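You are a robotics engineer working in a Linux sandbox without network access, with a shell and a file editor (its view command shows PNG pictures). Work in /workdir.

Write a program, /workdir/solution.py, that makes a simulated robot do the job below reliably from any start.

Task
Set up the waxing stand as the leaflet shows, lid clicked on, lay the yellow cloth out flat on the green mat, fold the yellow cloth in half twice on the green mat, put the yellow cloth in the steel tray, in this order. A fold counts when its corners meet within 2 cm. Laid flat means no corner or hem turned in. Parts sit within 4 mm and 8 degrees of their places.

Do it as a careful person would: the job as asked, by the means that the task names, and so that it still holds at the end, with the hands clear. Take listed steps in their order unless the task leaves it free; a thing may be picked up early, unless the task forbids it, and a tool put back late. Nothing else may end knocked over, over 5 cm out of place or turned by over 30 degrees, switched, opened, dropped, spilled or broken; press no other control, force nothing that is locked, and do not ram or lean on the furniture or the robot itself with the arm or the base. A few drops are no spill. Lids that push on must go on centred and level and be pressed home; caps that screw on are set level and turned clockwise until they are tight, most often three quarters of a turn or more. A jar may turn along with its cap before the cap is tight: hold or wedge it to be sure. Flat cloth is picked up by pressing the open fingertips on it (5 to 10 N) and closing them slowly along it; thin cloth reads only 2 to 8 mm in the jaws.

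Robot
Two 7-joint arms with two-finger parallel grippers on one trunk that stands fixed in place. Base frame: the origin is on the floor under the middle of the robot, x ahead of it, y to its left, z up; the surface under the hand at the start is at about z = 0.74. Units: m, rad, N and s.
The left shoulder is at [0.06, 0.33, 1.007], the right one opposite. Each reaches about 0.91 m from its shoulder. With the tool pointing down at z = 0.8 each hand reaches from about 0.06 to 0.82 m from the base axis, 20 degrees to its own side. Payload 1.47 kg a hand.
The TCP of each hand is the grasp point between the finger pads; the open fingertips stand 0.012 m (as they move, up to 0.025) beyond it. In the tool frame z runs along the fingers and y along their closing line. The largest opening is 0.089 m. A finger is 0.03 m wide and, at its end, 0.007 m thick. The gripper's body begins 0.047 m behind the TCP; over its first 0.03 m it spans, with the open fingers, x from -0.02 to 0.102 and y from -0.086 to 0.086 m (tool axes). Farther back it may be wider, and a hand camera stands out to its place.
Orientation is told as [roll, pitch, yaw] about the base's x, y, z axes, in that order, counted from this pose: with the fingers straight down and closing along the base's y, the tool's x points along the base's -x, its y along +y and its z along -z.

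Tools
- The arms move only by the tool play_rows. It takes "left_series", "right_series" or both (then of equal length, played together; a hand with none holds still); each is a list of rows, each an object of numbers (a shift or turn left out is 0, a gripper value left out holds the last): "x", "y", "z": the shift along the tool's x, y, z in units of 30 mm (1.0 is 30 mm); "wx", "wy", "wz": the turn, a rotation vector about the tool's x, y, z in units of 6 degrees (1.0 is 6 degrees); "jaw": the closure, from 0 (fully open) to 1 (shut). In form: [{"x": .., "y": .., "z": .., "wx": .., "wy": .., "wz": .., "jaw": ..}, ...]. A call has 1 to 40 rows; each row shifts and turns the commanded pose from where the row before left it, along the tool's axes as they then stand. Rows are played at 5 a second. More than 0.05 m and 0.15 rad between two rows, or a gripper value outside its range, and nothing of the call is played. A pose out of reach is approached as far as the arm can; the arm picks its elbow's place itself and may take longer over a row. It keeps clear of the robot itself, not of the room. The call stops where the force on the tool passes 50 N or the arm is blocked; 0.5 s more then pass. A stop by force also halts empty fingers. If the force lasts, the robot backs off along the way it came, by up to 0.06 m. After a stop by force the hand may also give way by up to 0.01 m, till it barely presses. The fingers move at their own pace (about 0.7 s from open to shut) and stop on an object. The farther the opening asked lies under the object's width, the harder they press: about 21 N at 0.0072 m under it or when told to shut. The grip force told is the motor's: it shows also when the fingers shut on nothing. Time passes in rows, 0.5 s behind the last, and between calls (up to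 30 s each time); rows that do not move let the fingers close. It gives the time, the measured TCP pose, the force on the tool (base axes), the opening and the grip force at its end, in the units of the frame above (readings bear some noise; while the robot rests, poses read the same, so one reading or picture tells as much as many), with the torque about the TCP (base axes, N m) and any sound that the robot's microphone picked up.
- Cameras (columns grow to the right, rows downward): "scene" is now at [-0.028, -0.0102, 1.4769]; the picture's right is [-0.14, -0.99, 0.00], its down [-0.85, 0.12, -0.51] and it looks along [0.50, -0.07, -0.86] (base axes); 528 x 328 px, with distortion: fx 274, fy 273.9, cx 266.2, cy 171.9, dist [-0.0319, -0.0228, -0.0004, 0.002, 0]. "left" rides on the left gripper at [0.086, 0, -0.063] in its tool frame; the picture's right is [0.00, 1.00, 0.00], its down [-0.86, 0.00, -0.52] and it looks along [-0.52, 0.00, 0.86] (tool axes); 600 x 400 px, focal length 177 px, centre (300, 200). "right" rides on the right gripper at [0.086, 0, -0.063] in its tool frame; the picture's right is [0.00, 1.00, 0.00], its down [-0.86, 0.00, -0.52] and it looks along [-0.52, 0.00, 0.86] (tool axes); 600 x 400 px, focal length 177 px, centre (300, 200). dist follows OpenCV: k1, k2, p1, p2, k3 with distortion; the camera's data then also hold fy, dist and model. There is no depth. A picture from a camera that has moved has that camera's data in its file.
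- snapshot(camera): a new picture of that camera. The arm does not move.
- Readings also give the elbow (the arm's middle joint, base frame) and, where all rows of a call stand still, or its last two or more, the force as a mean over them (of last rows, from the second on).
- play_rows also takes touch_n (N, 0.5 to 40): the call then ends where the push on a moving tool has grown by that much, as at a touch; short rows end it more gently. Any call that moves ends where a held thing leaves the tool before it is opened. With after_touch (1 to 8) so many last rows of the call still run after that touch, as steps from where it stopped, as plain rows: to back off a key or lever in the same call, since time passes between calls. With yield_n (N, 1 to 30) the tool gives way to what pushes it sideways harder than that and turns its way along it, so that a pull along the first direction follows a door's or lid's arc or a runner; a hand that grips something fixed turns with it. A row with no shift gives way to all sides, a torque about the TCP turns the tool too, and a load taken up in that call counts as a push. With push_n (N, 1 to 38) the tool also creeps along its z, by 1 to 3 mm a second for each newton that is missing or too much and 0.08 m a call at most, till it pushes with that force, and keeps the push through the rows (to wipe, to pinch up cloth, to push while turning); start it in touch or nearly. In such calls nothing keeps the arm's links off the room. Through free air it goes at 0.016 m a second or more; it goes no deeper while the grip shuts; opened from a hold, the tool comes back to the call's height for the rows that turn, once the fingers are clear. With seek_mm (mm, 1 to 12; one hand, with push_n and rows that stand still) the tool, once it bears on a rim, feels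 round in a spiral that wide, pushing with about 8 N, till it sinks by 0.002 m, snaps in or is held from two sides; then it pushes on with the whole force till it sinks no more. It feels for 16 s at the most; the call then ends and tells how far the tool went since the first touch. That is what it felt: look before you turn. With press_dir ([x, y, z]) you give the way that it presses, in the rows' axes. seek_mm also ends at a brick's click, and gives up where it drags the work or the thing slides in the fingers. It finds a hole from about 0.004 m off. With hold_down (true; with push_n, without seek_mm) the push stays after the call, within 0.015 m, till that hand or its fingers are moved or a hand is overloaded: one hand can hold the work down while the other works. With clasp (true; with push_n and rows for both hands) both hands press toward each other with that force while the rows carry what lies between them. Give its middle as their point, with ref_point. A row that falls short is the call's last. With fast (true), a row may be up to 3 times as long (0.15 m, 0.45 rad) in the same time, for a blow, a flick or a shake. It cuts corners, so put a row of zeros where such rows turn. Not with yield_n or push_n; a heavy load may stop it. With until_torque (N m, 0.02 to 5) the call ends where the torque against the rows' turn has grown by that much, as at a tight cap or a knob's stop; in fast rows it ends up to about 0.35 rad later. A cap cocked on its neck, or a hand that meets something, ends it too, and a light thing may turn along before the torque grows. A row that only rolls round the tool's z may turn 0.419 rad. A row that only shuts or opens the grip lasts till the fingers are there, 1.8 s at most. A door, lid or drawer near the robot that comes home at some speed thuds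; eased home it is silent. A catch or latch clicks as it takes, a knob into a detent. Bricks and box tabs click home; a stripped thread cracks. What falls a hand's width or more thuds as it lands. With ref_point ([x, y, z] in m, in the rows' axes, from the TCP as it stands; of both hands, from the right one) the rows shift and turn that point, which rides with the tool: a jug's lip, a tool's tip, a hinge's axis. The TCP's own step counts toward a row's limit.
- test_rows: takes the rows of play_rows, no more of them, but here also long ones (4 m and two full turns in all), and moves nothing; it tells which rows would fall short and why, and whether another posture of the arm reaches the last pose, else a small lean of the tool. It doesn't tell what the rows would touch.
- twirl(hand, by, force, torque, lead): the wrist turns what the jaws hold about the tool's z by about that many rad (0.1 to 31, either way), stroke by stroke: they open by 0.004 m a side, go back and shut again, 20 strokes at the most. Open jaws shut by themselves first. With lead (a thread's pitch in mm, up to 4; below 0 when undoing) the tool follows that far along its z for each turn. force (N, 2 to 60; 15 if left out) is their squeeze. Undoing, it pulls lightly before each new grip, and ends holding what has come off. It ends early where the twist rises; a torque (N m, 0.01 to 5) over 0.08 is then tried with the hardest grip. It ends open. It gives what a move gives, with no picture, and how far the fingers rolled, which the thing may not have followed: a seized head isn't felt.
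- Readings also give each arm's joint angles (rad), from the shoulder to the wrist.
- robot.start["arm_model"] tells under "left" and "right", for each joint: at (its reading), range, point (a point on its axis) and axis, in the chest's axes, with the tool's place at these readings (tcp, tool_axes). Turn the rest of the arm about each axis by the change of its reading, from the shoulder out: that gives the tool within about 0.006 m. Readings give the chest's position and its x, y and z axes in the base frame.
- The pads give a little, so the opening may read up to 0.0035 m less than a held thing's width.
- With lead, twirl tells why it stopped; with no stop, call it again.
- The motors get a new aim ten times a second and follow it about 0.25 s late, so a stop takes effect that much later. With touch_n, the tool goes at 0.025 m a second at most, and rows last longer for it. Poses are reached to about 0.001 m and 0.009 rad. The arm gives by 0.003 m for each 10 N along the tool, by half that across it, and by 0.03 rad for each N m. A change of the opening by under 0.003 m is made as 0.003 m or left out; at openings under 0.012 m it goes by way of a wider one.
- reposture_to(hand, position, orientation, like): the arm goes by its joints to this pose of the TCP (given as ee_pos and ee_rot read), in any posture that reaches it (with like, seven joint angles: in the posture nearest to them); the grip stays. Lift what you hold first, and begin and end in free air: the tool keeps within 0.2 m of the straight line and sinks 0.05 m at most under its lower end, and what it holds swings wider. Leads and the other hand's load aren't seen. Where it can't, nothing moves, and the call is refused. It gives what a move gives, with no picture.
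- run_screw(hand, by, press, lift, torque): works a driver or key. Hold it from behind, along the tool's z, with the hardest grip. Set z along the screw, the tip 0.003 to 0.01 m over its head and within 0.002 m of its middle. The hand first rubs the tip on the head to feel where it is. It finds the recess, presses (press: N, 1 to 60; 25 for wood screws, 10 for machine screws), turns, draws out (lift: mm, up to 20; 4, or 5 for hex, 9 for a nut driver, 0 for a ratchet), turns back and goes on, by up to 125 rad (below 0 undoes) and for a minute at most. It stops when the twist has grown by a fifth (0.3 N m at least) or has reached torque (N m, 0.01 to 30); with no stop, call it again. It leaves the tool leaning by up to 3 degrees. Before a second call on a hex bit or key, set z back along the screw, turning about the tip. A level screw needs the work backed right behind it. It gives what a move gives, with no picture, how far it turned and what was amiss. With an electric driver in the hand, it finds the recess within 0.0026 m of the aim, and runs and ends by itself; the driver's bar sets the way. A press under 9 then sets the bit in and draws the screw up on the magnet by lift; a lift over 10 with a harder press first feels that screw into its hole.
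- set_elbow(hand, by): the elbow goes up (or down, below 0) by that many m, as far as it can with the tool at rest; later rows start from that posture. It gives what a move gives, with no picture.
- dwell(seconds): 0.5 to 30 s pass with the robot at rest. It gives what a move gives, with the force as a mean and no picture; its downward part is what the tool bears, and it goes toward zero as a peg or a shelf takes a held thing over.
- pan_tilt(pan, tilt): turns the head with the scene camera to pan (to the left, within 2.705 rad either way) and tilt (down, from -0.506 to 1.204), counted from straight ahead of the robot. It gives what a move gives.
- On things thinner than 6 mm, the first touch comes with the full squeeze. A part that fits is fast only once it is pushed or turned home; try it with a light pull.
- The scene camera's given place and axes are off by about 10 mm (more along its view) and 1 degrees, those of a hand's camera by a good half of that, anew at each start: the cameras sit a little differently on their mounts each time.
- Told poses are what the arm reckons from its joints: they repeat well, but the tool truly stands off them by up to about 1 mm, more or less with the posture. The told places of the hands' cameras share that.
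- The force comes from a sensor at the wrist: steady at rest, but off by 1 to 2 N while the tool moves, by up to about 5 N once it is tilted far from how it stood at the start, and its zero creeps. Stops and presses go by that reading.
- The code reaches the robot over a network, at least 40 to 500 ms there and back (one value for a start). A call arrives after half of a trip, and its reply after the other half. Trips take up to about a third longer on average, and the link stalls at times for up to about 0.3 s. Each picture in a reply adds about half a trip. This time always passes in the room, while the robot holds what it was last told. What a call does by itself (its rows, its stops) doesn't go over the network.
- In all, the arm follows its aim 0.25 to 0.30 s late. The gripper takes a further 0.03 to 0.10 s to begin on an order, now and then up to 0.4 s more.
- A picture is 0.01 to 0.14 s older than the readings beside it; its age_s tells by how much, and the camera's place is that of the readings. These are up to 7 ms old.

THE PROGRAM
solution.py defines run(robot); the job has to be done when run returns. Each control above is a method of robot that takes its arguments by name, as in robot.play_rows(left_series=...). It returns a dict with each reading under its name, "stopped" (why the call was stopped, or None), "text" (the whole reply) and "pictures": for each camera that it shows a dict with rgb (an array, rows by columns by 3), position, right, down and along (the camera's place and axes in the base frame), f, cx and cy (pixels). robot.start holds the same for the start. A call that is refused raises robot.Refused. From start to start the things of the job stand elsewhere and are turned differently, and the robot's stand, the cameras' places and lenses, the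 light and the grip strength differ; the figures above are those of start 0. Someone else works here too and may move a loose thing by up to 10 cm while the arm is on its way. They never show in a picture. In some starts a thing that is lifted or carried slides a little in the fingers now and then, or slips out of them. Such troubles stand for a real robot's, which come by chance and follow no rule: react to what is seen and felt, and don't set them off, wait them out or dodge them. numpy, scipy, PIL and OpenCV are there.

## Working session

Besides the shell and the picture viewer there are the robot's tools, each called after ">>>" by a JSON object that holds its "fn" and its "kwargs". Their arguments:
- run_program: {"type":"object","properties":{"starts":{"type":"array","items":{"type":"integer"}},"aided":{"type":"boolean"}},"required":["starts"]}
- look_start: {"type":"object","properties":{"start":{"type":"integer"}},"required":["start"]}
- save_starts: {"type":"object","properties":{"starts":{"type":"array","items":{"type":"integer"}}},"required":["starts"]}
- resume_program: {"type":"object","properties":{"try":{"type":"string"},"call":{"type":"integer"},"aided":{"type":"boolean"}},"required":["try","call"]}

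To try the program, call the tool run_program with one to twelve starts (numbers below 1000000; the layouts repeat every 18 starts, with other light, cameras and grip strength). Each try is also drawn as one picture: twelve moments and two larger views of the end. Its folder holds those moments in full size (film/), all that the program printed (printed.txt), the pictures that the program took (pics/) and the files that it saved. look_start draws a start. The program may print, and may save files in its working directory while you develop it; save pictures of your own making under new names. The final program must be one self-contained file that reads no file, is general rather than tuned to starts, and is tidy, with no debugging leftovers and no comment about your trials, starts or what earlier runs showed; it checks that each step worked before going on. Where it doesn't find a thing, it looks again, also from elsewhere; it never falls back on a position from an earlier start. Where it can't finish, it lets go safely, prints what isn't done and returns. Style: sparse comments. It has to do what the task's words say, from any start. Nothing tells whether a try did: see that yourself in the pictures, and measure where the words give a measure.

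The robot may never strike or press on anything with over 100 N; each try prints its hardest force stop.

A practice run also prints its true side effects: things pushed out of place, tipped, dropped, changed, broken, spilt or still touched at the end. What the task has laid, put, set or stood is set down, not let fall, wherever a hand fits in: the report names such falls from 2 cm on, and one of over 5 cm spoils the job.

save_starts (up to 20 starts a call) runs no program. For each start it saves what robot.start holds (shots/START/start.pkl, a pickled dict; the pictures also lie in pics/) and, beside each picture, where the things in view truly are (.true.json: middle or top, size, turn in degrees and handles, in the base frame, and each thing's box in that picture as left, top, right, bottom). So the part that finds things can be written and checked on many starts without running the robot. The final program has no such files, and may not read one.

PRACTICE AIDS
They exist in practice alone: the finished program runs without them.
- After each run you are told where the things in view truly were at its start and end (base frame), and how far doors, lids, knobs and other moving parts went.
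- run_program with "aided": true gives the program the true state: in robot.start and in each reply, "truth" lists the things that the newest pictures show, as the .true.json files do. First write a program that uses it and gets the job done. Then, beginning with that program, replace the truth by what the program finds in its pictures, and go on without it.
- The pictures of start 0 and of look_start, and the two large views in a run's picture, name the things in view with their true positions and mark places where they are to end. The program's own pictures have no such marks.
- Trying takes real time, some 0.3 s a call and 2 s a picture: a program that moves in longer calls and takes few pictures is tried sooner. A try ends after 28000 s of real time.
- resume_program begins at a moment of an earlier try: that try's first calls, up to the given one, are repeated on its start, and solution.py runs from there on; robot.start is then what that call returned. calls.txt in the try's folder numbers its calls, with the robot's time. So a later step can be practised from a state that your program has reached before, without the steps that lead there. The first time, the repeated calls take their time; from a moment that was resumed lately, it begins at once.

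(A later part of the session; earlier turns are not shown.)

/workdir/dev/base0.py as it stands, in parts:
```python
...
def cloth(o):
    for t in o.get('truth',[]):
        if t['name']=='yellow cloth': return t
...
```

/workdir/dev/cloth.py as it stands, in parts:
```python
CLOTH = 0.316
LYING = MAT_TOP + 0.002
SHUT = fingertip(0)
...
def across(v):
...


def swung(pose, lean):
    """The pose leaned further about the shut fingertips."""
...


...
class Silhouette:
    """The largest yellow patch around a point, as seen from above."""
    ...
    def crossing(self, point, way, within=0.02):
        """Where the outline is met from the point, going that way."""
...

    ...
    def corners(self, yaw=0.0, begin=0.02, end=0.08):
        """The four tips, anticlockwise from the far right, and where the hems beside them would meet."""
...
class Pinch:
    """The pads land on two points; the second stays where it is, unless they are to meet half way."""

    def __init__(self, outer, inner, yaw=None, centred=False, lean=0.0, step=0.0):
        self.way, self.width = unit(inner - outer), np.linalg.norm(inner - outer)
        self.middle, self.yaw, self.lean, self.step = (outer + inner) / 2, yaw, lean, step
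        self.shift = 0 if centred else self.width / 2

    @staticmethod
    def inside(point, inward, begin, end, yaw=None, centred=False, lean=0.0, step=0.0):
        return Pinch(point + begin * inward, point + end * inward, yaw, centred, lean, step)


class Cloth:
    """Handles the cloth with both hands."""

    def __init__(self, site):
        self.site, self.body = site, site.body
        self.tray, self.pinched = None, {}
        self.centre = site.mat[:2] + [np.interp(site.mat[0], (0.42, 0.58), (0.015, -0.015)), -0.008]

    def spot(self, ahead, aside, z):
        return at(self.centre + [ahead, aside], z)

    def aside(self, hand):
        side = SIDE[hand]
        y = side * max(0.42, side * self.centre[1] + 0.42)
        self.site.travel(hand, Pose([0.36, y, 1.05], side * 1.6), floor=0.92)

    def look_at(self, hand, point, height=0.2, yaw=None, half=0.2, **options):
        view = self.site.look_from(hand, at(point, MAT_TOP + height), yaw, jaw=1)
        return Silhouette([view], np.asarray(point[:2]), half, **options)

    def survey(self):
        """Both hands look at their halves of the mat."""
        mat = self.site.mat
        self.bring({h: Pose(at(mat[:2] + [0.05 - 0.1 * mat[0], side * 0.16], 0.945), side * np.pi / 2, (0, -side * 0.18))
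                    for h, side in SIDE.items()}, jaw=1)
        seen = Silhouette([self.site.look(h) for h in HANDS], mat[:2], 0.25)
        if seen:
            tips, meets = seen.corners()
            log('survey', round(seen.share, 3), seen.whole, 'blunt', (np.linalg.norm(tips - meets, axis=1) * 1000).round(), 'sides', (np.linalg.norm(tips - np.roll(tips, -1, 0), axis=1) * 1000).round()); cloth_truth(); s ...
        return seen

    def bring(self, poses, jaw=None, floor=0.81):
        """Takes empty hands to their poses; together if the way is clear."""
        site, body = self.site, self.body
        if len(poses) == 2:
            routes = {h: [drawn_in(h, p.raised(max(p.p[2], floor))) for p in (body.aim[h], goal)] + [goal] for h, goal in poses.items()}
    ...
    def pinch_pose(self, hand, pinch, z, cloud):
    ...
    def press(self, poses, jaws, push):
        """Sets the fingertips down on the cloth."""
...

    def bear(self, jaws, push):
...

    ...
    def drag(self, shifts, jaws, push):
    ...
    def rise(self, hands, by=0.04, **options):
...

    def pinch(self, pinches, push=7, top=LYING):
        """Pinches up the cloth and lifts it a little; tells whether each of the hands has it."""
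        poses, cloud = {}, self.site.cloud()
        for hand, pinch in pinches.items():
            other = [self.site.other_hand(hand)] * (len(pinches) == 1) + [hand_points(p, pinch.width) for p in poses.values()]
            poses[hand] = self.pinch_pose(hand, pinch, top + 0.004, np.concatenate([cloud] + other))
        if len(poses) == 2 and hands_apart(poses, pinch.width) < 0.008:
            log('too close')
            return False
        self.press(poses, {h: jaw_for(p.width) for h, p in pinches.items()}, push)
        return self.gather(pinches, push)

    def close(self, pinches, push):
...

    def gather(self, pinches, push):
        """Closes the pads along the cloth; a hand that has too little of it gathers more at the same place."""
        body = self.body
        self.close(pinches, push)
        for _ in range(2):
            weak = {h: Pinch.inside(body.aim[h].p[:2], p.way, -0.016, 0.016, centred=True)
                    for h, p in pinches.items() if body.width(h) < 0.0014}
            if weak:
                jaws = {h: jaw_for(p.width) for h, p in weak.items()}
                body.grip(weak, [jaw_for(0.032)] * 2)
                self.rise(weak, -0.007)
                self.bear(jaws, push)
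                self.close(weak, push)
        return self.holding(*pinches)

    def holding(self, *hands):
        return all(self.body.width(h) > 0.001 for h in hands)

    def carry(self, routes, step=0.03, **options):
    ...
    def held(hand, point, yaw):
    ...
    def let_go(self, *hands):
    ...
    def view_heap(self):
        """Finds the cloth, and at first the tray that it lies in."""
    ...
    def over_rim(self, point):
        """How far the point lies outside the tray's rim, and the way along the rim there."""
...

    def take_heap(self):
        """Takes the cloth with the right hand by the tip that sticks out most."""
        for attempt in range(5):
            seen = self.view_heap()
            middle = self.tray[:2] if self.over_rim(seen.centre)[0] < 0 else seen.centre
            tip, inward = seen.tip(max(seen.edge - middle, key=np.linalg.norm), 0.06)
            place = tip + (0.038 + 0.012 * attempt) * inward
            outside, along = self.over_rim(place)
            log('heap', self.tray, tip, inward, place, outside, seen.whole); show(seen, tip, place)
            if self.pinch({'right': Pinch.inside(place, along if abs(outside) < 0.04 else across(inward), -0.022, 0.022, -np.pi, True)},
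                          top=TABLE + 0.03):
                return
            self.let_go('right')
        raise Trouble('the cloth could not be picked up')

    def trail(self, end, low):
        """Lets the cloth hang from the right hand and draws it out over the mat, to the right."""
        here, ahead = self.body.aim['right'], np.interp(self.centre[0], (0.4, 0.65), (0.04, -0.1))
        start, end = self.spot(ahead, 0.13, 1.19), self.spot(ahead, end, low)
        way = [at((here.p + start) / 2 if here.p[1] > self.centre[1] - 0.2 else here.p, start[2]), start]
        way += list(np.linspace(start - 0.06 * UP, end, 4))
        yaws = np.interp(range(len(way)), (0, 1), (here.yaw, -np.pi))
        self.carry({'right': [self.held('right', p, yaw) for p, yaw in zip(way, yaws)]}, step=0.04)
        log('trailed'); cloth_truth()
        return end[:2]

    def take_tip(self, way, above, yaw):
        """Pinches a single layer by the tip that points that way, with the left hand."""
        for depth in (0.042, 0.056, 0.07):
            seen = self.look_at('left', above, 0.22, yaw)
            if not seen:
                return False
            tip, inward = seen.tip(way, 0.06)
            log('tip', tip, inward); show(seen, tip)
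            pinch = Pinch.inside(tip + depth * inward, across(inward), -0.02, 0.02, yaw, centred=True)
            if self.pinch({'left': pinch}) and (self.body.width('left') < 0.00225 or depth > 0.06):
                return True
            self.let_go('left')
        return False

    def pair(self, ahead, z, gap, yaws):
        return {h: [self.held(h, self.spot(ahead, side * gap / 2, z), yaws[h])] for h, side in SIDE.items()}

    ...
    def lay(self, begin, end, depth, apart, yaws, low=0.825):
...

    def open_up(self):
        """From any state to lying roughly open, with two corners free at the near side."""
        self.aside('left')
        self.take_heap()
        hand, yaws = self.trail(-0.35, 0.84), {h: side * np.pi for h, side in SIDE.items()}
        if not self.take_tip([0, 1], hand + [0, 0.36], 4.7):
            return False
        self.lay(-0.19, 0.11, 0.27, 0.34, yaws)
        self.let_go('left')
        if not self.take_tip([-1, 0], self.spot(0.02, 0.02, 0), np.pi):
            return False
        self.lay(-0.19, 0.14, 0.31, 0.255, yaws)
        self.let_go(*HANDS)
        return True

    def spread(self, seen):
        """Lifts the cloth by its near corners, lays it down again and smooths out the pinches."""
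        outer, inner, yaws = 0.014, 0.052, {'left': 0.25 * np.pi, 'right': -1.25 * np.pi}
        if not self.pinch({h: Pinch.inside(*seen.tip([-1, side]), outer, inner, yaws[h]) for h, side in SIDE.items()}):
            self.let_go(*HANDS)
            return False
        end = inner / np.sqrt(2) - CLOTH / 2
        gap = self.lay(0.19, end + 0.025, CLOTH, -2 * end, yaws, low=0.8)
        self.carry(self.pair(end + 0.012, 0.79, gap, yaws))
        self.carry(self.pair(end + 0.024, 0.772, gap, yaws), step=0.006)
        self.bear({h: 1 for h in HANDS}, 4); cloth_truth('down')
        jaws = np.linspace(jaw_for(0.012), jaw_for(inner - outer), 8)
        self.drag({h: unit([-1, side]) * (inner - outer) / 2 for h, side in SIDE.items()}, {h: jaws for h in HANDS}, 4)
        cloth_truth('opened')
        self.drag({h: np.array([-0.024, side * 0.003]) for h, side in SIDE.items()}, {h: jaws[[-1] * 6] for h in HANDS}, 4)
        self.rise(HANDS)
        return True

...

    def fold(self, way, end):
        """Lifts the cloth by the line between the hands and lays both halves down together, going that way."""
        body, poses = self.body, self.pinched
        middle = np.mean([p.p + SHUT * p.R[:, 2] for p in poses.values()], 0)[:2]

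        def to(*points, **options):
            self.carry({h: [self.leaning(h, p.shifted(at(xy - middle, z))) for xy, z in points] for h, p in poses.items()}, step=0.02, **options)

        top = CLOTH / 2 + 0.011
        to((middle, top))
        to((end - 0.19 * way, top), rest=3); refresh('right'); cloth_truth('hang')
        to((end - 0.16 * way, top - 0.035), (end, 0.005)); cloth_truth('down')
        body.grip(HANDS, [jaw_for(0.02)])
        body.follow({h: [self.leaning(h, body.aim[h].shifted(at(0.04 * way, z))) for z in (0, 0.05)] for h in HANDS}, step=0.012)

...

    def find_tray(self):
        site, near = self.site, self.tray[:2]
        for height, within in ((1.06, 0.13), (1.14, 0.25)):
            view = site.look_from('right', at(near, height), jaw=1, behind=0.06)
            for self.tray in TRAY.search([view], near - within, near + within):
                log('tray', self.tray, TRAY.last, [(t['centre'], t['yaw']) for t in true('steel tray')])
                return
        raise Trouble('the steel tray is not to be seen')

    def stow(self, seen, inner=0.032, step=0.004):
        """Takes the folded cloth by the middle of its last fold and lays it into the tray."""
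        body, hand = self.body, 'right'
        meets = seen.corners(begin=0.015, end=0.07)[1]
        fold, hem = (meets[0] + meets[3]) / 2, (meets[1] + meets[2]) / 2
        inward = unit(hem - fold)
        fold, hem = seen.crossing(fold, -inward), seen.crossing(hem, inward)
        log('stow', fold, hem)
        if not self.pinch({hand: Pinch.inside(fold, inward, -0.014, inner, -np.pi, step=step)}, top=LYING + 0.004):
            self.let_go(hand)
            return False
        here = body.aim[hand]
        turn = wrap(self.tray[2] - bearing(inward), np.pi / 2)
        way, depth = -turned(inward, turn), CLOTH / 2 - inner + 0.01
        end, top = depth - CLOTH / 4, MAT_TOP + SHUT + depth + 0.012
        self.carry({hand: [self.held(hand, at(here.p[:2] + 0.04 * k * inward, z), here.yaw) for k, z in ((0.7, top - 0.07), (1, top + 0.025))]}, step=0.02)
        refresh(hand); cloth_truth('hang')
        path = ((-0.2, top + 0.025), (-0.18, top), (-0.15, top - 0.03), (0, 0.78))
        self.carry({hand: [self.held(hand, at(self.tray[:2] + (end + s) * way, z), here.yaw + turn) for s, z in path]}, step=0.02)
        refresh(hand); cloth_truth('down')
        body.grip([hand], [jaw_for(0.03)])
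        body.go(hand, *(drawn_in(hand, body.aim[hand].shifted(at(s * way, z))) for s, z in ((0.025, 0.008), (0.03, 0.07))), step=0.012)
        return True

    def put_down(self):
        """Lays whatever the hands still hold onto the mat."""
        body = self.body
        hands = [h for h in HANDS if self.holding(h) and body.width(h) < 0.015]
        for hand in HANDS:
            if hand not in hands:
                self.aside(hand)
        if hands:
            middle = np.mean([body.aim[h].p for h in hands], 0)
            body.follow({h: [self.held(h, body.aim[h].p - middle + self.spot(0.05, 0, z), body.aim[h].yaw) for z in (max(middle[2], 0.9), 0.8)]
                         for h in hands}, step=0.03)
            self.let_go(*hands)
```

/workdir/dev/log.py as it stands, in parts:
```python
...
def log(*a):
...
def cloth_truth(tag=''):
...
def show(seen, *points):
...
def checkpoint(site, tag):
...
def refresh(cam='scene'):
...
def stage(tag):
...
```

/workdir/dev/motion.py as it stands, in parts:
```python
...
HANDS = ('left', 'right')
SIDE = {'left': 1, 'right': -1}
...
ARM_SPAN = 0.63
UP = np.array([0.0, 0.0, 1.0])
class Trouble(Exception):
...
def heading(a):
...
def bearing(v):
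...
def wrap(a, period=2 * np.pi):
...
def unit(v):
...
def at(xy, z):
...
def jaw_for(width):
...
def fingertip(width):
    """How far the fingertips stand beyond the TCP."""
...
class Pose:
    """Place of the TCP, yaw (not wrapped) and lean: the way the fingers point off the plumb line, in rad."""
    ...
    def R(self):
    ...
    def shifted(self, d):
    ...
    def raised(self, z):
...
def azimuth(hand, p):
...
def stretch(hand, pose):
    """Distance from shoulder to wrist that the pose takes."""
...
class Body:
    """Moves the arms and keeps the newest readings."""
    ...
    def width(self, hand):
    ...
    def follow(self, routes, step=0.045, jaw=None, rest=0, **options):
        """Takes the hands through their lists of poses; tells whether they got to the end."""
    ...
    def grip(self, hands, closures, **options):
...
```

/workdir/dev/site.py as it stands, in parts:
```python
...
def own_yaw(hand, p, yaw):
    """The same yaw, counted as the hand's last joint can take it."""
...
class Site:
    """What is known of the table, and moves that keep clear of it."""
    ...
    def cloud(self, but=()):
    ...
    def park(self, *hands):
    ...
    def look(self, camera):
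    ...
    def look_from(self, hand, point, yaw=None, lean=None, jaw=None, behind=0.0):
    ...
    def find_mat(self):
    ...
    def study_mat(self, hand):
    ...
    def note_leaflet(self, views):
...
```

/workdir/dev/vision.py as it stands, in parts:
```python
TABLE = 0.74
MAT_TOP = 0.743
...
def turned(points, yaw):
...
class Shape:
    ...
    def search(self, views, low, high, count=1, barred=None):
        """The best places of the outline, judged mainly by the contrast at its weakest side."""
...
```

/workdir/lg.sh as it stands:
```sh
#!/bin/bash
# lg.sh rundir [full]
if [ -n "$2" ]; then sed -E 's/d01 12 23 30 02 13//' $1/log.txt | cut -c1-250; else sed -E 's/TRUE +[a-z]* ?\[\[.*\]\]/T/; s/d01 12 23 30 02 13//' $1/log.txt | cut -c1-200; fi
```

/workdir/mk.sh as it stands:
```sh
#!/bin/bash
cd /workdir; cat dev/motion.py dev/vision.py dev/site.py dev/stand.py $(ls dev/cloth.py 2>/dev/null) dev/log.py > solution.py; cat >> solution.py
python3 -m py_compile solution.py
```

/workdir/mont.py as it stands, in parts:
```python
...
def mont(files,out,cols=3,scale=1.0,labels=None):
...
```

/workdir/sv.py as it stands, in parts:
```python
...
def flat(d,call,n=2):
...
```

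```bash
cd /workdir; ls -d runs/0[67]*_start* | awk -F'[/_]' '{print $2}' | uniq -c | tr '\n' ' '; echo; cat > flap.py <<'E'
import re,glob,sys,numpy as np
for d in sorted(sum([glob.glob(f'runs/{r}_start*') for r in sys.argv[1:]],[])):
    try: L=open(d+'/log.txt').read().split('\n')
    except: continue
    out=[];k=0
    def T(i):
        for j in range(i,min(i+3,len(L))):
            m=re.search(r'TRUE.*?(\[\[.*\]\])',L[j])
            if m: return np.array(eval(m.group(1)))
    laid=0
    for i,l in enumerate(L):
        if ' trailed' in l: laid=0
        if ' laid' in l:
            laid+=1
        m=re.search(r' tip \[\s*([-\d.]+)\s+([-\d.]+)\s*\]',l)
        if m and laid==1:
            o=T(i+1); 
            prev=[j for j in range(i) if ' laid' in L[j]][-1]; o=T(prev)
            tip=np.array([float(m.group(1)),float(m.group(2))])
            out.append('c0 %s c2 %s'%tuple((np.r_[o[c,:2]-tip,o[c,2]-0.744]*1000).round().astype(int) for c in (0,2)))
        if 'lifted' in l and laid==1: out.append(l.split('lifted')[1].strip())
        if 'STAGE rough' in l: out.append('=> '+l.split('open')[1][:6]+'\n    ')
    print(d[5:],' '.join(out).rstrip())
E
python3 flap.py 066 067 068 069 070 071 072
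```

```text
      1 060       1 061       1 062       1 063       1 064       1 065       1 066       1 067       1 068       1 069       1 070       7 071       7 072       1 073       1 074       1 075       1 076       1 077       1 078       1 079 
066_start6 
067_start6 
068_start6 
069_start6 
070_start6 
071_start1 c0 [0 0 0] c2 [5 9 0] [0.0021] =>  0.74
071_start10 c0 [96 76  2] c2 [-2 -2  0] [0.002] =>  0.46
071_start13 c0 [90  8  0] c2 [-2  1  0] [0.002] =>  0.45
071_start17 c0 [ 20 -16   1] c2 [-2 -1  0] [0.0024] =>  0.26
071_start3 c0 [-1 -2  0] c2 [ 8 10  0] [0.002] =>  0.5 [
071_start4 
071_start6 c0 [  3 -10   1] c2 [-2 -1  0] [0.002] =>  0.68
072_start1 c0 [7 6 1] c2 [-1  0  0] [0.0021] =>  0.7 [
072_start10 c0 [87 14  0] c2 [-5  2  0] [0.002] =>  0.46 
     c0 [248  75  65] c2 [ 180 -167   53] [0.0012] [0.0] [0.0] c0 [245  53  65] c2 [ 177 -189   53] [0.0016] =>  0.7 [
072_start13 c0 [14 18  1] c2 [-2  0  0] [0.002] =>  0.65
072_start17 c0 [-2 -2  2] c2 [70 62  0] [0.002] =>  0.74
072_start3 c0 [180  61   4] c2 [-1 -1  0] [0.002] =>  0.42 
     c0 [-2  0  0] c2 [75 39  4] [0.0015] =>  0.69
072_start4 c0 [  3 -51   0] c2 [-4  1  9] [0.0021] =>  0.61
072_start9 c0 [-2  1  0] c2 [-2 18  3] [0.002] =>  0.49
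```

```bash
cd /workdir; cat sv.py | head -40; ./lg.sh runs/071_start10 | head -60; ls runs/071_start10/pics | head -50 | tr '\n' ' '
```

```text
import sys,glob,cv2,re,json,numpy as np
from mont import mont
# sv.py cols scale run:call ... ; the survey pair that ends with that call, laid flat
import importlib.util
src=open('dev/motion.py').read()+open('dev/vision.py').read()
exec(src)
def pic(f):
    j=json.load(open(f[:-4]+'.json')); j['rgb']=cv2.imread(f)[...,::-1]; return j
def flat(d,call,n=2):
    fs=sorted(glob.glob(d+'/pics/*.png'))
    calls=[l.split() for l in open(d+'/calls.txt')]
    k=sum(1 for c in calls if c[0].isdigit() and int(c[0])<=call and c[-1]=='snapshot')
    fs=[f for f in fs if not f.split('/')[-1].startswith('000')]
    return fs[k-n:k]
if __name__=='__main__':
    ims=[];names=[]
    for a in sys.argv[3:]:
        r,c=a.split(':'); d=glob.glob('runs/'+r.replace('_','_start'))[0]
        import pickle
        S=pickle.load(open((glob.glob(d+'/site.pkl') or ['runs/038_start0/site.pkl'])[0],'rb'))
        plan=Plan(S['mat'][:2]-0.22,S['mat'][:2]+0.22,0.001); tot=0;W=0
        for f in flat(d,int(c)):
            cam=f.split('_')[-1][:-4]; v=View(pic(f),S['mounts'].get(cam,np.zeros(6)))
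            laid=np.stack([plan.of(v,np.ascontiguousarray(v.rgb[...,i]),0.745) for i in (2,1,0)],-1)
            w=(np.isfinite(laid[...,0])/np.linalg.norm(level(plan.xy,0.745)-v.position,axis=-1)**40)[...,None]
            tot=tot+w*np.nan_to_num(laid);W=W+w
        im=(tot/np.maximum(W,1e-9))[::-1,::-1]; im=np.clip(im*220/np.percentile(im,97),0,255)
        ims.append(np.ascontiguousarray(im.astype(np.uint8)));names.append(a)
    mont(ims,'v/a.png',int(sys.argv[1]),float(sys.argv[2]),names)
   1.4 #1    elbow right 0.1 play_rows
  15.7 #5 mat [ 0.532   0.0004 -0.0118]
  65.2 #29 CHECKPOINT calibrated
  65.2 #29 [ 0.5345 -0.0044 -0.0009] [0.8151 0.2957 0.06  ]
  72.6 #34 heap [ 0.4655 -0.3664 -0.0069] [ 0.6025 -0.2827] [-0.6935 -0.7205] [ 0.5762 -0.3101] 0.0012554356202569006 True
  80.1 #37   imbalance [-0.11] [(6.6)]
  88.6 #38 pinched [(([ 0.5776, -0.3089,  0.7909]), ([ 0., -0.]), 0.002)]
  89.9 #39 lifted [0.002]
  89.9 #39    T open 0.27 top 0.798  [129, 88, 155, 142, 69, 243]
 103.8 #45 trailed
 103.8 #45    T open 0.31 top 0.83  [113, 86, 214, 170, 77, 281]
 111.3 #48 tip [0.4716 0.0081] [-0.2674 -0.9636]
 118.6 #52   imbalance [1.] [(5.9)]
 120.2 #53   imbalance [0.22] [(6.8)]
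 123.4 #54 pinched [(([ 0.4578, -0.0491,  0.7706]), ([ 0.03, -0.01]), 0.0068)]
 124.7 #55 lifted [0.0024]
 124.7 #55    T open 0.3 top 0.83  [114, 84, 215, 172, 79, 281]
 129.6 #57    elbow right -0.09 play_rows
 134.8 #61 hanging 0.264 room 0.119 0.6 [(0.5), (1.0), (2.3)]
 134.8 #61    T open 0.16 top 1.051  [125, 180, 223, 178, 79, 254]
 140.0 #64 laid
 140.0 #64    T open 0.43 top 0.823  [117, 240, 244, 204, 124, 251]
 146.5 #68 tip [ 0.4355 -0.0509] [0.9688 0.2479]
 153.1 #71   imbalance [0.05] [(6.0)]
 156.8 #72 pinched [(([ 0.4791, -0.0412,  0.7696]), ([0., 0.]), 0.002)]
 158.2 #73 lifted [0.002]
 158.2 #73    T open 0.41 top 0.815  [116, 230, 245, 205, 118, 255]
 164.8 #76 hanging 0.203 room 0.036 0.8 [(1.2)]
 164.8 #76    T open 0.13 top 1.085  [140, 279, 214, 159, 275, 253]
 170.3 #79 laid
 170.3 #79    T open 0.44 top 0.814  [209, 185, 216, 162, 273, 271]
 179.2 #84 survey 0.479 True blunt [29. 15. 13. 15.] sides [252. 229. 209. 143.]
 179.2 #84    T open 0.46 top 0.795  [209, 183, 232, 155, 285, 267]
 179.2 #84 STAGE rough open 0.46 [209, 183, 232, 155, 285, 267] xy  z [6, 0, 32, -1]
000_left.json 000_left.png 000_right.json 000_right.png 000_scene.json 000_scene.png 007_scene.json 007_scene.png 009_left.json 009_left.png 012_left.json 012_left.png 014_left.json 014_left.png 018_left.json 018_left.png 021_left.json 021_left.png 025_right.json 025_right.png 028_right.json 028_right.png 030_right.json 030_right.png 033_right.json 033_right.png 035_right.json 035_right.png 042_scene.json 042_scene.png 044_right.json 044_right.png 063_left.json 063_left.png 088_left.json 088_left.png 106_left.json 106_left.png 107_right.json 107_right.png 
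```

```bash
cd /workdir; cat > m1.py <<'E'
import sys,glob,cv2,numpy as np
from mont import mont
ims=[];names=[]
for r in sys.argv[1:]:
    d='runs/'+r.replace('_','_start')
    fs=sorted(glob.glob(d+'/pics/*_left.png'))[6:]
    for f in fs[:3]:
        im=cv2.imread(f)[0:400,60:540]
        ims.append((im*min(3,230/max(1,np.percentile(im,98)))).clip(0,255).astype('uint8')); names.append(r+' '+f[-12:-9])
mont(ims,'v/a.png',3,0.9,names)
E
python3 m1.py 071_10 071_13 071_17 071_3; for r in 071_start13 071_start17 071_start3 072_start9 072_start1 072_start13 072_start17; do echo $r; ./lg.sh runs/$r | grep -A1 -E 'trailed|laid|hanging' | grep -E ' T |hanging' | head -5 | cut -c1-90; done
```

```text
071_start13
 102.9 #51    T open 0.38 top 0.83  [199, 156, 212, 157, 59, 308]
 139.6 #67 hanging 0.311 room 0.138 0.2 [(0.0), (0.0), (0.4), (0.5), (0.6), (1.5)]
 139.6 #67    T open 0.19 top 1.049  [196, 263, 222, 164, 91, 303]
 144.5 #70    T open 0.34 top 0.819  [207, 275, 236, 178, 92, 314]
 168.8 #82 hanging 0.203 room 0.048 1.2 [(1.8)]
071_start17
 102.2 #45    T open 0.41 top 0.828  [122, 89, 210, 196, 64, 297]
 161.7 #73 hanging 0.316 room 0.137 0.4 [(-0.1), (-0.0), (0.1), (0.4), (0.6), (0.9), (1.5)
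 161.7 #73    T open 0.21 top 1.041  [233, 244, 223, 189, 158, 278]
 166.8 #76    T open 0.31 top 0.817  [250, 259, 226, 200, 27, 261]
 198.7 #90 hanging 0.203 room 0.048 8.4 [(2.8)]
071_start3
 102.6 #47    T open 0.33 top 0.825  [136, 87, 206, 197, 65, 284]
 151.5 #69 hanging 0.281 room 0.128 -0.2 [(0.4), (0.4), (0.9), (1.6)]
 151.5 #69    T open 0.22 top 1.054  [261, 235, 226, 211, 117, 262]
 158.5 #73    T open 0.32 top 0.825  [283, 270, 251, 252, 15, 275]
 190.0 #89 hanging 0.203 room 0.052 6.3 [(3.6)]
072_start9
  94.9 #49    T open 0.4 top 0.83  [232, 180, 212, 156, 68, 317]
 187.7 #95    T open 0.38 top 0.86  [210, 180, 160, 137, 31, 330]
 230.0 #116 hanging 0.312 room 0.142 0.0 [(0.2), (0.2), (0.5), (0.8), (1.2), (2.2)]
 230.0 #116    T open 0.14 top 1.071  [204, 215, 226, 226, 11, 322]
 235.4 #120    T open 0.27 top 0.844  [144, 157, 235, 248, 17, 319]
072_start1
 118.0 #48    T open 0.34 top 0.828  [143, 118, 172, 203, 77, 286]
 196.8 #82 hanging 0.34 room 0.143 0.2 [(-0.2), (-0.2), (-0.2), (0.0), (0.0), (0.1), (0.4)
 196.8 #82    T open 0.24 top 1.048  [264, 302, 217, 204, 146, 318]
 203.1 #85    T open 0.35 top 0.817  [281, 290, 247, 244, 10, 335]
 236.9 #100 hanging 0.196 room 0.052 5.2 [(3.1)]
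072_start13
  97.4 #47    T open 0.37 top 0.83  [126, 78, 215, 194, 58, 288]
 160.1 #78 hanging 0.304 room 0.142 -0.2 [(0.3), (0.3), (0.6), (0.9), (1.3)]
 160.1 #78    T open 0.25 top 1.048  [124, 276, 222, 205, 192, 276]
 165.8 #81    T open 0.36 top 0.815  [259, 282, 242, 239, 24, 276]
 199.9 #99 hanging 0.191 room 0.045 4.2 [(4.6)]
072_start17
 101.5 #45    T open 0.33 top 0.828  [176, 137, 216, 160, 135, 317]
 129.9 #58 hanging 0.305 room 0.16 0.2 [(0.2), (0.4), (1.3)]
 129.9 #58    T open 0.21 top 1.04  [262, 177, 222, 210, 108, 314]
 136.0 #61    T open 0.44 top 0.812  [268, 172, 229, 263, 96, 269]
 163.9 #75 hanging 0.197 room 0.036 3.9 [(4.4)]
```

View /workdir/v/a.png

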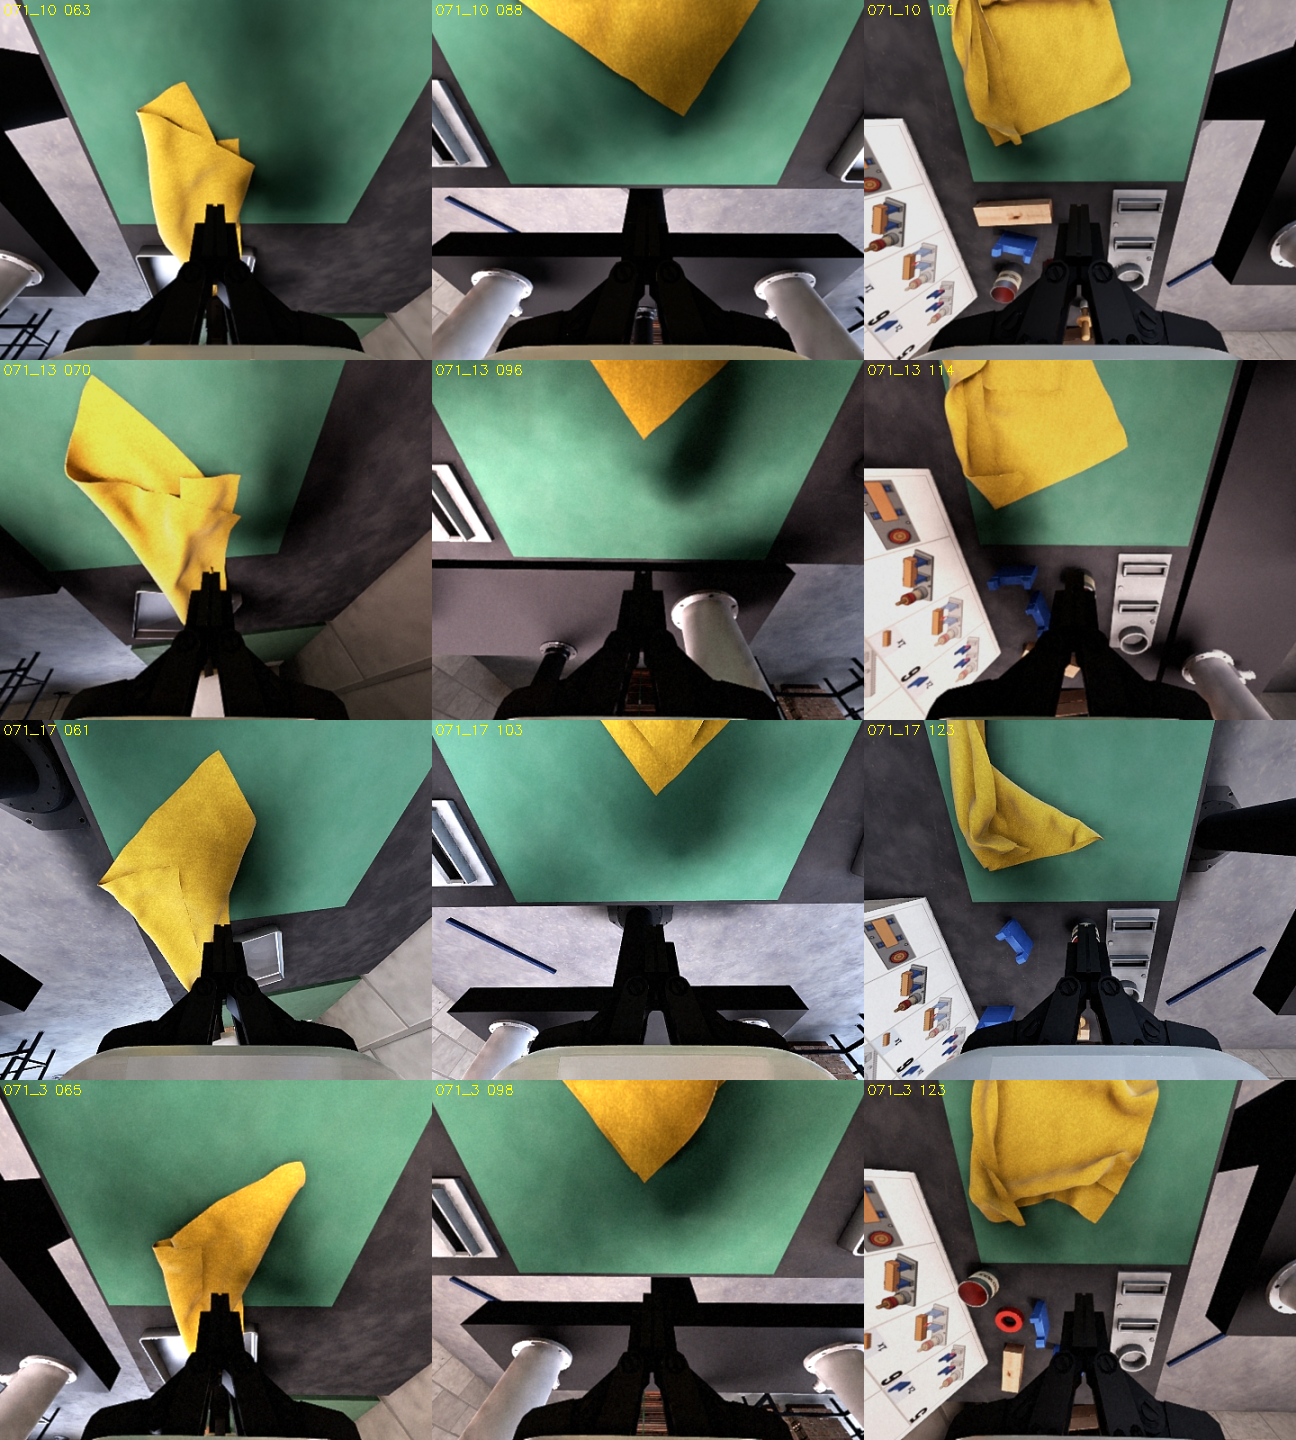

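```bash
cd /workdir; for r in runs/07[12]_start*; do echo $r; ./lg.sh $r | grep -E 'survey|STAGE' | sed -E 's/^ *[0-9.]+ //; s/ xy .*//' | paste - - | sed -E 's/#[0-9]+ STAGE//; s/survey//' | cut -c1-150; done
```

```text
runs/071_start1
#90  0.751 True blunt [8. 9. 4. 4.] sides [255. 243. 308. 273.]	 rough open 0.74 [178, 311, 262, 240, 341, 353]
#117  0.898 True blunt [ 7.  3. 12.  1.] sides [310. 299. 305. 271.]	 spread open 0.87 [304, 301, 266, 312, 412, 423]
#140  0.892 True blunt [ 8.  3. 11.  5.] sides [309. 289. 304. 273.]	 spread open 0.87 [293, 306, 266, 310, 418, 413]
runs/071_start10
#84  0.479 True blunt [29. 15. 13. 15.] sides [252. 229. 209. 143.]	 rough open 0.46 [209, 183, 232, 155, 285, 267]
runs/071_start13
#90  0.467 True blunt [23.  5.  8.  4.] sides [242. 236. 194. 133.]	 rough open 0.45 [120, 166, 181, 136, 127, 255]
runs/071_start17
#99  0.26 True blunt [11. 14. 18. 11.] sides [232. 209. 238.  56.]	 rough open 0.26 [141, 120, 193, 176, 24, 264]
runs/071_start3
#99  0.528 True blunt [19.  0.  7.  5.] sides [216. 188. 235. 260.]	 rough open 0.5 [116, 242, 228, 199, 295, 251]
#132  0.938 True blunt [ 4.  1.  5. 14.] sides [309. 309. 297. 301.]	 spread open 0.91 [313, 295, 306, 311, 439, 427]
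#157  0.868 True blunt [ 4.  2. 14.  3.] sides [311. 278. 312. 264.]	 spread open 0.85 [293, 296, 251, 313, 405, 411]
runs/071_start4
 open_up failed	
runs/071_start6
#94  0.697 True blunt [22. 13.  5.  3.] sides [251. 232. 279. 275.]	 rough open 0.68 [166, 283, 273, 226, 338, 323]
#121  0.945 True blunt [ 5.  5. 11. 12.] sides [310. 307. 297. 301.]	 spread open 0.93 [312, 297, 306, 312, 441, 427]
#144  0.918 True blunt [ 5.  4. 18.  9.] sides [311. 306. 288. 284.]	 spread open 0.9 [312, 287, 274, 312, 419, 417]
runs/072_start1
#109  0.735 True blunt [14.  9.  6.  4.] sides [252. 248. 296. 275.]	 rough open 0.7 [192, 299, 270, 231, 352, 343]
#136  0.997 True blunt [3. 4. 4. 5.] sides [306. 314. 311. 315.]	 spread open 0.98 [315, 313, 315, 306, 447, 436]
runs/072_start10
#88  0.476 True blunt [13. 30.  5.  3.] sides [254. 247. 204. 141.]	 rough open 0.46 [121, 205, 242, 148, 206, 264]
#173  0.732 True blunt [11.  2.  4.  4.] sides [288. 240. 284. 210.]	 rough open 0.7 [177, 210, 247, 286, 321, 324]
#199  0.981 True blunt [6. 5. 5. 1.] sides [301. 309. 307. 310.]	 spread open 0.96 [309, 297, 300, 305, 422, 434]
runs/072_start13
#108  0.669 True blunt [ 6. 15.  3.  5.] sides [228. 259. 275. 275.]	 rough open 0.65 [210, 279, 270, 218, 341, 344]
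#148  0.952 True blunt [5. 5. 3. 7.] sides [296. 317. 301. 312.]	 spread open 0.94 [317, 301, 315, 296, 441, 429]
#169  0.952 True blunt [ 4.  5. 10.  9.] sides [297. 301. 287. 309.]	 spread missed open 0.94 [303, 289, 311, 297, 437, 412]
runs/072_start17
#86  0.757 True blunt [10.  0.  8.  4.] sides [243. 246. 301. 279.]	 rough open 0.74 [178, 308, 263, 234, 341, 347]
#111  0.968 True blunt [2. 1. 4. 4.] sides [304. 298. 311. 313.]	 spread open 0.97 [300, 316, 318, 308, 442, 436]
#138  0.936 True blunt [6. 2. 3. 6.] sides [294. 308. 310. 295.]	 spread open 0.93 [311, 315, 299, 296, 446, 417]
runs/072_start3
#117  0.443 True blunt [12.  8.  6. 12.] sides [251. 232. 183. 137.]	 rough open 0.42 [106, 167, 194, 158, 129, 264]
#191  0.719 True blunt [29.  4.  3.  8.] sides [282. 246. 269. 236.]	 rough open 0.69 [288, 173, 244, 182, 275, 357]
#218  0.879 True blunt [ 5.  1.  7. 11.] sides [287. 304. 287. 271.]	 spread open 0.86 [269, 252, 240, 302, 349, 399]
#242  0.816 True blunt [11.  2. 14. 14.] sides [285. 284. 250. 270.]	 spread open 0.8 [263, 224, 216, 285, 312, 377]
runs/072_start4
 slipped the cloth slipped out of the fingers	#154  0.626 True blunt [13.  6.  3. 15.] sides [251. 244. 253. 215.]
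 rough open 0.61 [135, 244, 177, 220, 264, 292]	#183  0.872 True blunt [7. 2. 4. 7.] sides [309. 313. 271. 277.]
 spread open 0.87 [300, 312, 314, 248, 393, 434]	#210  0.906 True blunt [ 4.  3.  4. 18.] sides [309. 313. 301. 267.]
 spread open 0.89 [284, 307, 316, 282, 408, 432]	
runs/072_start9
 slipped the cloth slipped out of the fingers	#146  0.517 True blunt [2. 4. 6. 5.] sides [247. 219. 188. 207.]
 rough open 0.49 [180, 111, 186, 135, 210, 230]	#154 STAGE slipped the hands are in the way of each other
```

```bash
cd /workdir; cp dev/cloth.py dev/cloth_v4.py; python3 - <<'E'
import re
s=open('dev/cloth.py').read()
def rep(a,b,c=1):
    global s
    assert s.count(a)>=1,a
    s=s.replace(a,b,c)
def between(a,b,new):
    global s
    i=s.index(a); j=s.index(b,i)
    s=s[:i]+new+s[j:]
rep("def pinch(self, pinches, push=7, top=LYING):","def pinch(self, pinches, push=7, top=LYING, **options):")
rep("        return self.gather(pinches, push)\n","        return self.gather(pinches, push, **options)\n")
between("    def gather(self","    def holding(",'''    def close_again(self, pinches, push):
        """Lets the pinched ridge stand and gathers more cloth into it."""
        body, jaws = self.body, {h: jaw_for(p.width) for h, p in pinches.items()}
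        body.follow({h: [body.aim[h].shifted(at(p.middle - body.aim[h].p[:2] - SHUT * body.aim[h].R[:2, 2], z)) for z in (0, -0.007)]
                     for h, p in pinches.items()}, jaw=jaws, step=0.004)
        self.bear(jaws, push)
        self.close(pinches, push)

    def fingertips(self, hand):
        pose = self.pinched[hand]
        return (pose.p + SHUT * pose.R[:, 2])[:2]

    def gather(self, pinches, push, firm=0.0014, wider=0.032):
        """Closes the pads along the cloth; a hand that has too little of it gathers more at the same place."""
        self.close(pinches, push)
        for _ in range(2):
            weak = {h: Pinch.around(self.fingertips(h), p.way, wider) for h, p in pinches.items() if self.body.width(h) < firm}
            if weak:
                self.close_again(weak, push)
            firm = 0.0014
        return self.holding(*pinches)

''')
rep('''    @staticmethod
    def inside(''','''    @staticmethod
    def around(point, way, width, yaw=None):
        return Pinch(point - width / 2 * way, point + width / 2 * way, yaw, centred=True)

    @staticmethod
    def inside(''')
between("    def take_heap(self","    def pair(",'''    def take_heap(self):
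        """Takes the cloth with the right hand by the tip that sticks out most; gives the way from there into it."""
        for attempt in range(5):
            seen = self.view_heap()
            middle = self.tray[:2] if self.over_rim(seen.centre)[0] < 0 else seen.centre
            tip, inward = seen.tip(max(seen.edge - middle, key=np.linalg.norm), 0.06)
            place = tip + (0.038 + 0.012 * attempt) * inward
            outside, along = self.over_rim(place)
            log('heap', self.tray, tip, inward, place, outside, seen.whole); show(seen, tip, place)
            yaw = -1.45 * np.pi - wrap(np.pi / 2 - bearing(inward))
            if self.pinch({'right': Pinch.around(place, along if abs(outside) < 0.04 else across(inward), 0.044, yaw)},
                          top=TABLE + 0.03, firm=0.0018, wider=0.06 if outside > 0.04 else 0.04):
                return inward
            self.let_go('right')
        raise Trouble('the cloth could not be picked up')

    def trail(self, inward):
        """Lets the cloth hang from the right hand and draws it out over the mat to the right, its flaps beneath."""
        here, ahead = self.body.aim['right'], np.interp(self.centre[0], (0.4, 0.65), (0.04, -0.1))
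        start, end = self.spot(ahead, 0.13, 1.19), self.spot(ahead, -0.35, 0.84)
        way = [at((here.p + start) / 2 if here.p[1] > self.centre[1] - 0.2 else here.p, start[2]), start]
        way += list(np.linspace(start - 0.06 * UP, end, 4))
        yaw = np.clip(wrap(here.yaw + np.pi / 2 - bearing(inward) + np.pi) - np.pi, azimuth('right', start) - 5.9, -1.0)
        log('trail', round(here.yaw, 2), round(yaw, 2))
        yaws = np.interp(range(len(way)), (0, 1), (here.yaw, yaw))
        self.carry({'right': [self.held('right', p, yaw) for p, yaw in zip(way, yaws)]}, step=0.04)
        log('trailed'); cloth_truth()
        return end[:2]

    def take_tip(self, way, above, yaw, depth):
        """Pinches a single layer by the tip that points that way, with the left hand."""
        for deeper in (0, 0.014, 0.028):
            seen = self.look_at('left', above, 0.22, yaw)
            if not seen:
                return False
            tip, inward = seen.tip(way, 0.06)
            log('tip', tip, inward); show(seen, tip)
            pinch = Pinch.around(tip + (depth + deeper) * inward, across(inward), 0.04, yaw)
            if self.pinch({'left': pinch}, firm=0.0018, wider=0.06) and (self.body.width('left') < 0.00235 or way[1] or deeper):
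                return True
            self.let_go('left')
        return False

''')
between("    def open_up(self","    def spread(",'''    def open_up(self):
        """From any state to lying roughly open, with two corners free at the near side."""
        self.aside('left')
        hand, yaws = self.trail(self.take_heap()), {h: side * np.pi for h, side in SIDE.items()}
        if not self.take_tip([0, 1], hand + [0, 0.36], 4.7, 0.042):
            return False
        self.lay(-0.19, 0.11, 0.27, 0.36, yaws)
        self.let_go('left')
        if not self.take_tip([-1, 0], self.spot(0.02, 0.02, 0), np.pi, 0.05):
            return False
        self.lay(-0.19, 0.14, 0.31, 0.255, yaws)
        self.let_go(*HANDS)
        return True

    def turn_over(self, seen):
        """Lifts the cloth by its near tips and lays it away from the robot, so that the other two come to lie near."""
        tips = {h: seen.tip([-1, side]) for h, side in SIDE.items()}
        if not self.pinch({h: Pinch.around(tip + 0.042 * inward, across(inward), 0.04, SIDE[h] * 0.85 * np.pi) for h, (tip, inward) in tips.items()},
                          firm=0.0018, wider=0.06):
            return False
        self.lay(-0.19, 0.14, 0.31, 0.34, {h: side * np.pi for h, side in SIDE.items()})
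        self.let_go(*HANDS)
        return True

''')
rep('''for h, side in SIDE.items()}):
            self.let_go(*HANDS)
            return False
        end = inner''','''for h, side in SIDE.items()}):
            return False
        end = inner''')
between("    def fold(self","    def find_tray(",'''    def surplus(self, hand, way, outward):
        """By how much the hem is longer from the pinch on that way than the other way."""
        view, point, lengths = self.site.look(hand), self.fingertips(hand), []
        for sign in (1, -1):
            seen = Silhouette([view], point + sign * 0.115 * way - 0.02 * outward, 0.08)
            lengths.append(np.linalg.norm(seen.tip(outward + sign * way)[0] - point) if seen else np.nan)
        log('  lengths', hand, (np.array(lengths) * 1000).round())
        return lengths[0] - lengths[1]

    def even_out(self, way, wanted):
        """Gathers more cloth from the longer side, till the pinches part it as wanted."""
        outward = unit(self.fingertips('left') - self.fingertips('right'))
        for _ in range(3):
            off = {h: self.surplus(h, way, side * outward) - wanted for h, side in SIDE.items()}
            again = {h: Pinch.around(self.fingertips(h) + o / 2 * way, way, abs(o) + 0.014) for h, o in off.items() if 0.005 < abs(o) < 0.05}
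            if not again:
                break
            self.close_again(again, 7)
        return self.holding(*HANDS)

    def fold(self, way, end):
        """Lifts the cloth by the line between the hands and lays both halves down together, going that way."""
        body, poses = self.body, self.pinched
        middle = np.mean([self.fingertips(h) for h in HANDS], 0)

        def to(*points, **options):
            self.carry({h: [self.leaning(h, p.shifted(at(xy - middle, z))) for xy, z in points] for h, p in poses.items()}, step=0.02, **options)

        top = CLOTH / 2 + 0.011
        to((middle, top))
        to((end - 0.19 * way, top), rest=3); refresh('right'); cloth_truth('hang')
        to((end - 0.16 * way, top - 0.035), (end, 0.005)); cloth_truth('down')
        body.grip(HANDS, [jaw_for(0.02)])
        body.follow({h: [self.leaning(h, body.aim[h].shifted(at(0.04 * way, z))) for z in (0, 0.05)] for h in HANDS}, step=0.012)

    @staticmethod
    def leaning(hand, pose):
        way = pose.R[:2, 0] * np.sign(pose.R[:2, 0] @ heading(azimuth(hand, pose.p)))
        for lean in np.arange(0, 0.6, 0.02):
            if stretch(hand, swung(pose, lean * way)) < ARM_SPAN:
                break
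        return swung(pose, lean * way)

    def fold_once(self, seen, offset=0.007):
        """The far half goes below and is left a little longer, so that its hem can be pinched afterwards."""
        meets = seen.corners()[1]
        middles = {'left': (meets[1] + meets[2]) / 2, 'right': (meets[0] + meets[3]) / 2}
        left = unit(middles['left'] - middles['right'])
        ahead, surplus = -across(left), offset + 0.0015
        if not (self.pinch({h: Pinch.around(middles[h] - side * 0.014 * left - surplus / 2 * ahead, ahead, 0.04, side * 1.57)
                            for h, side in SIDE.items()}) and self.even_out(ahead, surplus)):
            return False
        self.fold(ahead, self.centre + [np.interp(self.centre[0], (0.42, 0.55), (0.12, 0.02)), 0])
        return True

    def fold_again(self, seen, lean=0.4, inset=0.002, width=0.044):
        meets = seen.corners(begin=0.015, end=0.07)[1]
        hem, fold = (meets[2] + meets[3]) / 2, (meets[0] + meets[1]) / 2
        left = unit(meets[1] + meets[2] - meets[0] - meets[3])
        ahead, middle = -across(left), (hem + fold) / 2
        hem, fold = seen.crossing(middle, -ahead), seen.crossing(middle, ahead)
        near, far = HANDS if fold[1] < 0 and fold[0] > 0.6 or fold[1] < -0.15 else HANDS[::-1]
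        log('fold 2', hem, fold, near)
        pinches = {h: Pinch.around(p, left, width, SIDE[h] * np.pi) for h, p in ((near, hem), (far, fold - 0.013 * ahead))}
        edge = Pose(at(hem + (inset + 0.015 * np.cos(lean)) * ahead, LYING + 0.015 * np.sin(lean)), own_yaw(near, hem, bearing(ahead)), lean * ahead)
        poses = {near: edge.shifted(-(fingertip(width) + 0.003) * edge.R[:, 2]), far: self.pinch_pose(far, pinches[far], LYING + 0.004, self.site.cloud())}
        self.press(poses, {h: jaw_for(width) for h in HANDS}, 7)
        if not (self.gather(pinches, 7) and self.even_out(-left, 0.002)):
            return False
        self.fold(-left, middle - 0.08 * left)
        return True

''')
between("    def stow(self","    def put_down(",'''    def stow(self, seen, inset=0.014, width=0.04):
        """Takes the folded cloth by the middle of its last fold and lays it into the tray."""
        body, hand = self.body, 'right'
        meets = seen.corners(begin=0.015, end=0.07)[1]
        fold, hem = (meets[0] + meets[3]) / 2, (meets[1] + meets[2]) / 2
        inward = unit(hem - fold)
        fold, hem = seen.crossing(fold, -inward), seen.crossing(hem, inward)
        log('stow', fold, hem)
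        if not self.pinch({hand: Pinch.around(fold + inset * inward, across(inward), width, -1.5 * np.pi)}, push=9, top=LYING + 0.004):
            return False
        here = body.aim[hand]
        turn = wrap(self.tray[2] - bearing(inward), np.pi / 2)
        way, depth = -turned(inward, turn), CLOTH / 2 - inset
        end, top = depth - CLOTH / 4, MAT_TOP + SHUT + depth + 0.012
        self.carry({hand: [self.held(hand, at(here.p[:2] + 0.04 * k * inward, z), here.yaw) for k, z in ((0.7, top - 0.07), (1, top + 0.025))]}, step=0.02, rest=2)
        refresh(hand); log(body.aim[hand].p); cloth_truth('hang')
        path = ((-0.15, top + 0.025), (-0.14, top - 0.01), (-0.11, top - 0.04), (0, 0.778))
        self.carry({hand: [self.held(hand, at(self.tray[:2] + (end + s) * way, z), here.yaw + turn) for s, z in path]}, step=0.02)
        refresh(hand); cloth_truth('down')
        self.bear({hand: 1}, 4)
        self.drag({hand: np.zeros(2)}, {hand: np.linspace(jaw_for(0.012), jaw_for(width), 6)}, 4)
        self.rise([hand], 0.06)
        return True

''')
s+='''
    @staticmethod
    def outline(seen, **options):
        """The sides' lengths, from the far one anticlockwise, and how blunt each tip is."""
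        tips, meets = seen.corners(**options)
        return np.linalg.norm(meets - np.roll(meets, -1, 0), axis=1), np.linalg.norm(tips - meets, axis=1)

    def is_flat(self, seen):
        sides, blunt = self.outline(seen)
        return seen.share > 0.955 and blunt.max() < 0.009 and sides.min() > 0.298

    def attempt(self, step, *args):
        try:
            if step(*args):
                return True
            log('STAGE missed', step.__name__)
        except Slipped as e:
            log('STAGE slipped', step.__name__, e)
        self.put_down()
        return False

    def lay_out(self, seen=None):
        """Opens the cloth up and spreads it till it lies flat."""
        last, turns = None, 0
        for _ in range(8):
            sides, blunt = self.outline(seen) if seen else (np.zeros(4), None)
            if sides[2] < 0.17 or seen.share < 0.36 or turns > 1 and seen.share < 0.58:
                step, turns = self.open_up, 0
            elif last in (self.open_up, self.turn_over) and seen.share > 0.56 and sides[2] > 0.255 and blunt[2:].max() < 0.011:
                step, turns = self.spread, 0
            elif last == self.spread and seen.share > 0.9:
                step = self.square_up
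            else:
                step, turns = self.turn_over, turns + 1
            last = step if self.attempt(step, *[seen] * (step != self.open_up)) else None
            seen = self.survey(); stage(step.__name__)
            if seen and self.is_flat(seen):
                return seen
        raise Trouble('the cloth could not be laid flat')
'''
rep('''        hands = [h for h in HANDS if self.holding(h) and body.width(h) < 0.015]
        for hand in HANDS:
            if hand not in hands:
                self.aside(hand)
        if hands:''','''        hands = [h for h in HANDS if self.holding(h) and body.width(h) < 0.015]
        if all(body.aim[h].p[2] < 0.82 for h in hands):
            return self.let_go(*HANDS)
        for hand in HANDS:
            if hand not in hands:
                self.aside(hand)
        if hands:''')
open('dev/cloth.py','w').write(s)
E
cat > dev/run_cloth.py <<'E'
@guarded
def run(robot):
    b=Body(robot);site=Site(b)
    site.find_mat();log('mat',site.mat)
    views=site.study_mat('left');site.note_leaflet(views);site.park('left')
    site.study_mat('right');site.park('right');checkpoint(site,'calibrated');log(site.mat,site.leaflet)
    c=Cloth(site)
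    seen=c.lay_out()
    ok=c.attempt(c.fold_once,seen); seen=c.survey(); stage('fold1')
    if not ok: return
    ok=c.attempt(c.fold_again,seen); seen=c.survey(); stage('fold2')
    if not ok: return
    c.aside('left'); c.find_tray()
    ok=c.attempt(c.stow,seen)
    site.look_from('right',at(c.tray,1.0),jaw=1,behind=0.06); stage('tray')
E
./mk.sh < dev/run_cloth.py
```

```text
(no output)
```

```bash
cd /workdir; python3 - <<'E'
s=open('dev/cloth.py').read()
i=s.index("        body.follow({h: [body.aim[h].shifted(at(p.middle"); j=s.index("        self.bear(jaws, push)",i)
s=s[:i]+'''        goals = {h: self.pinched[h].shifted(at(p.middle - self.fingertips(h), 0.004)) for h, p in pinches.items()}
        body.follow({h: [body.aim[h]] * 2 + [p.raised(body.aim[h].p[2]), p] for h, p in goals.items()}, jaw=jaws, step=0.01)
'''+s[j:]
open('dev/cloth.py','w').write(s)
E
./mk.sh < dev/run_cloth.py
```

```text
(no output)
```

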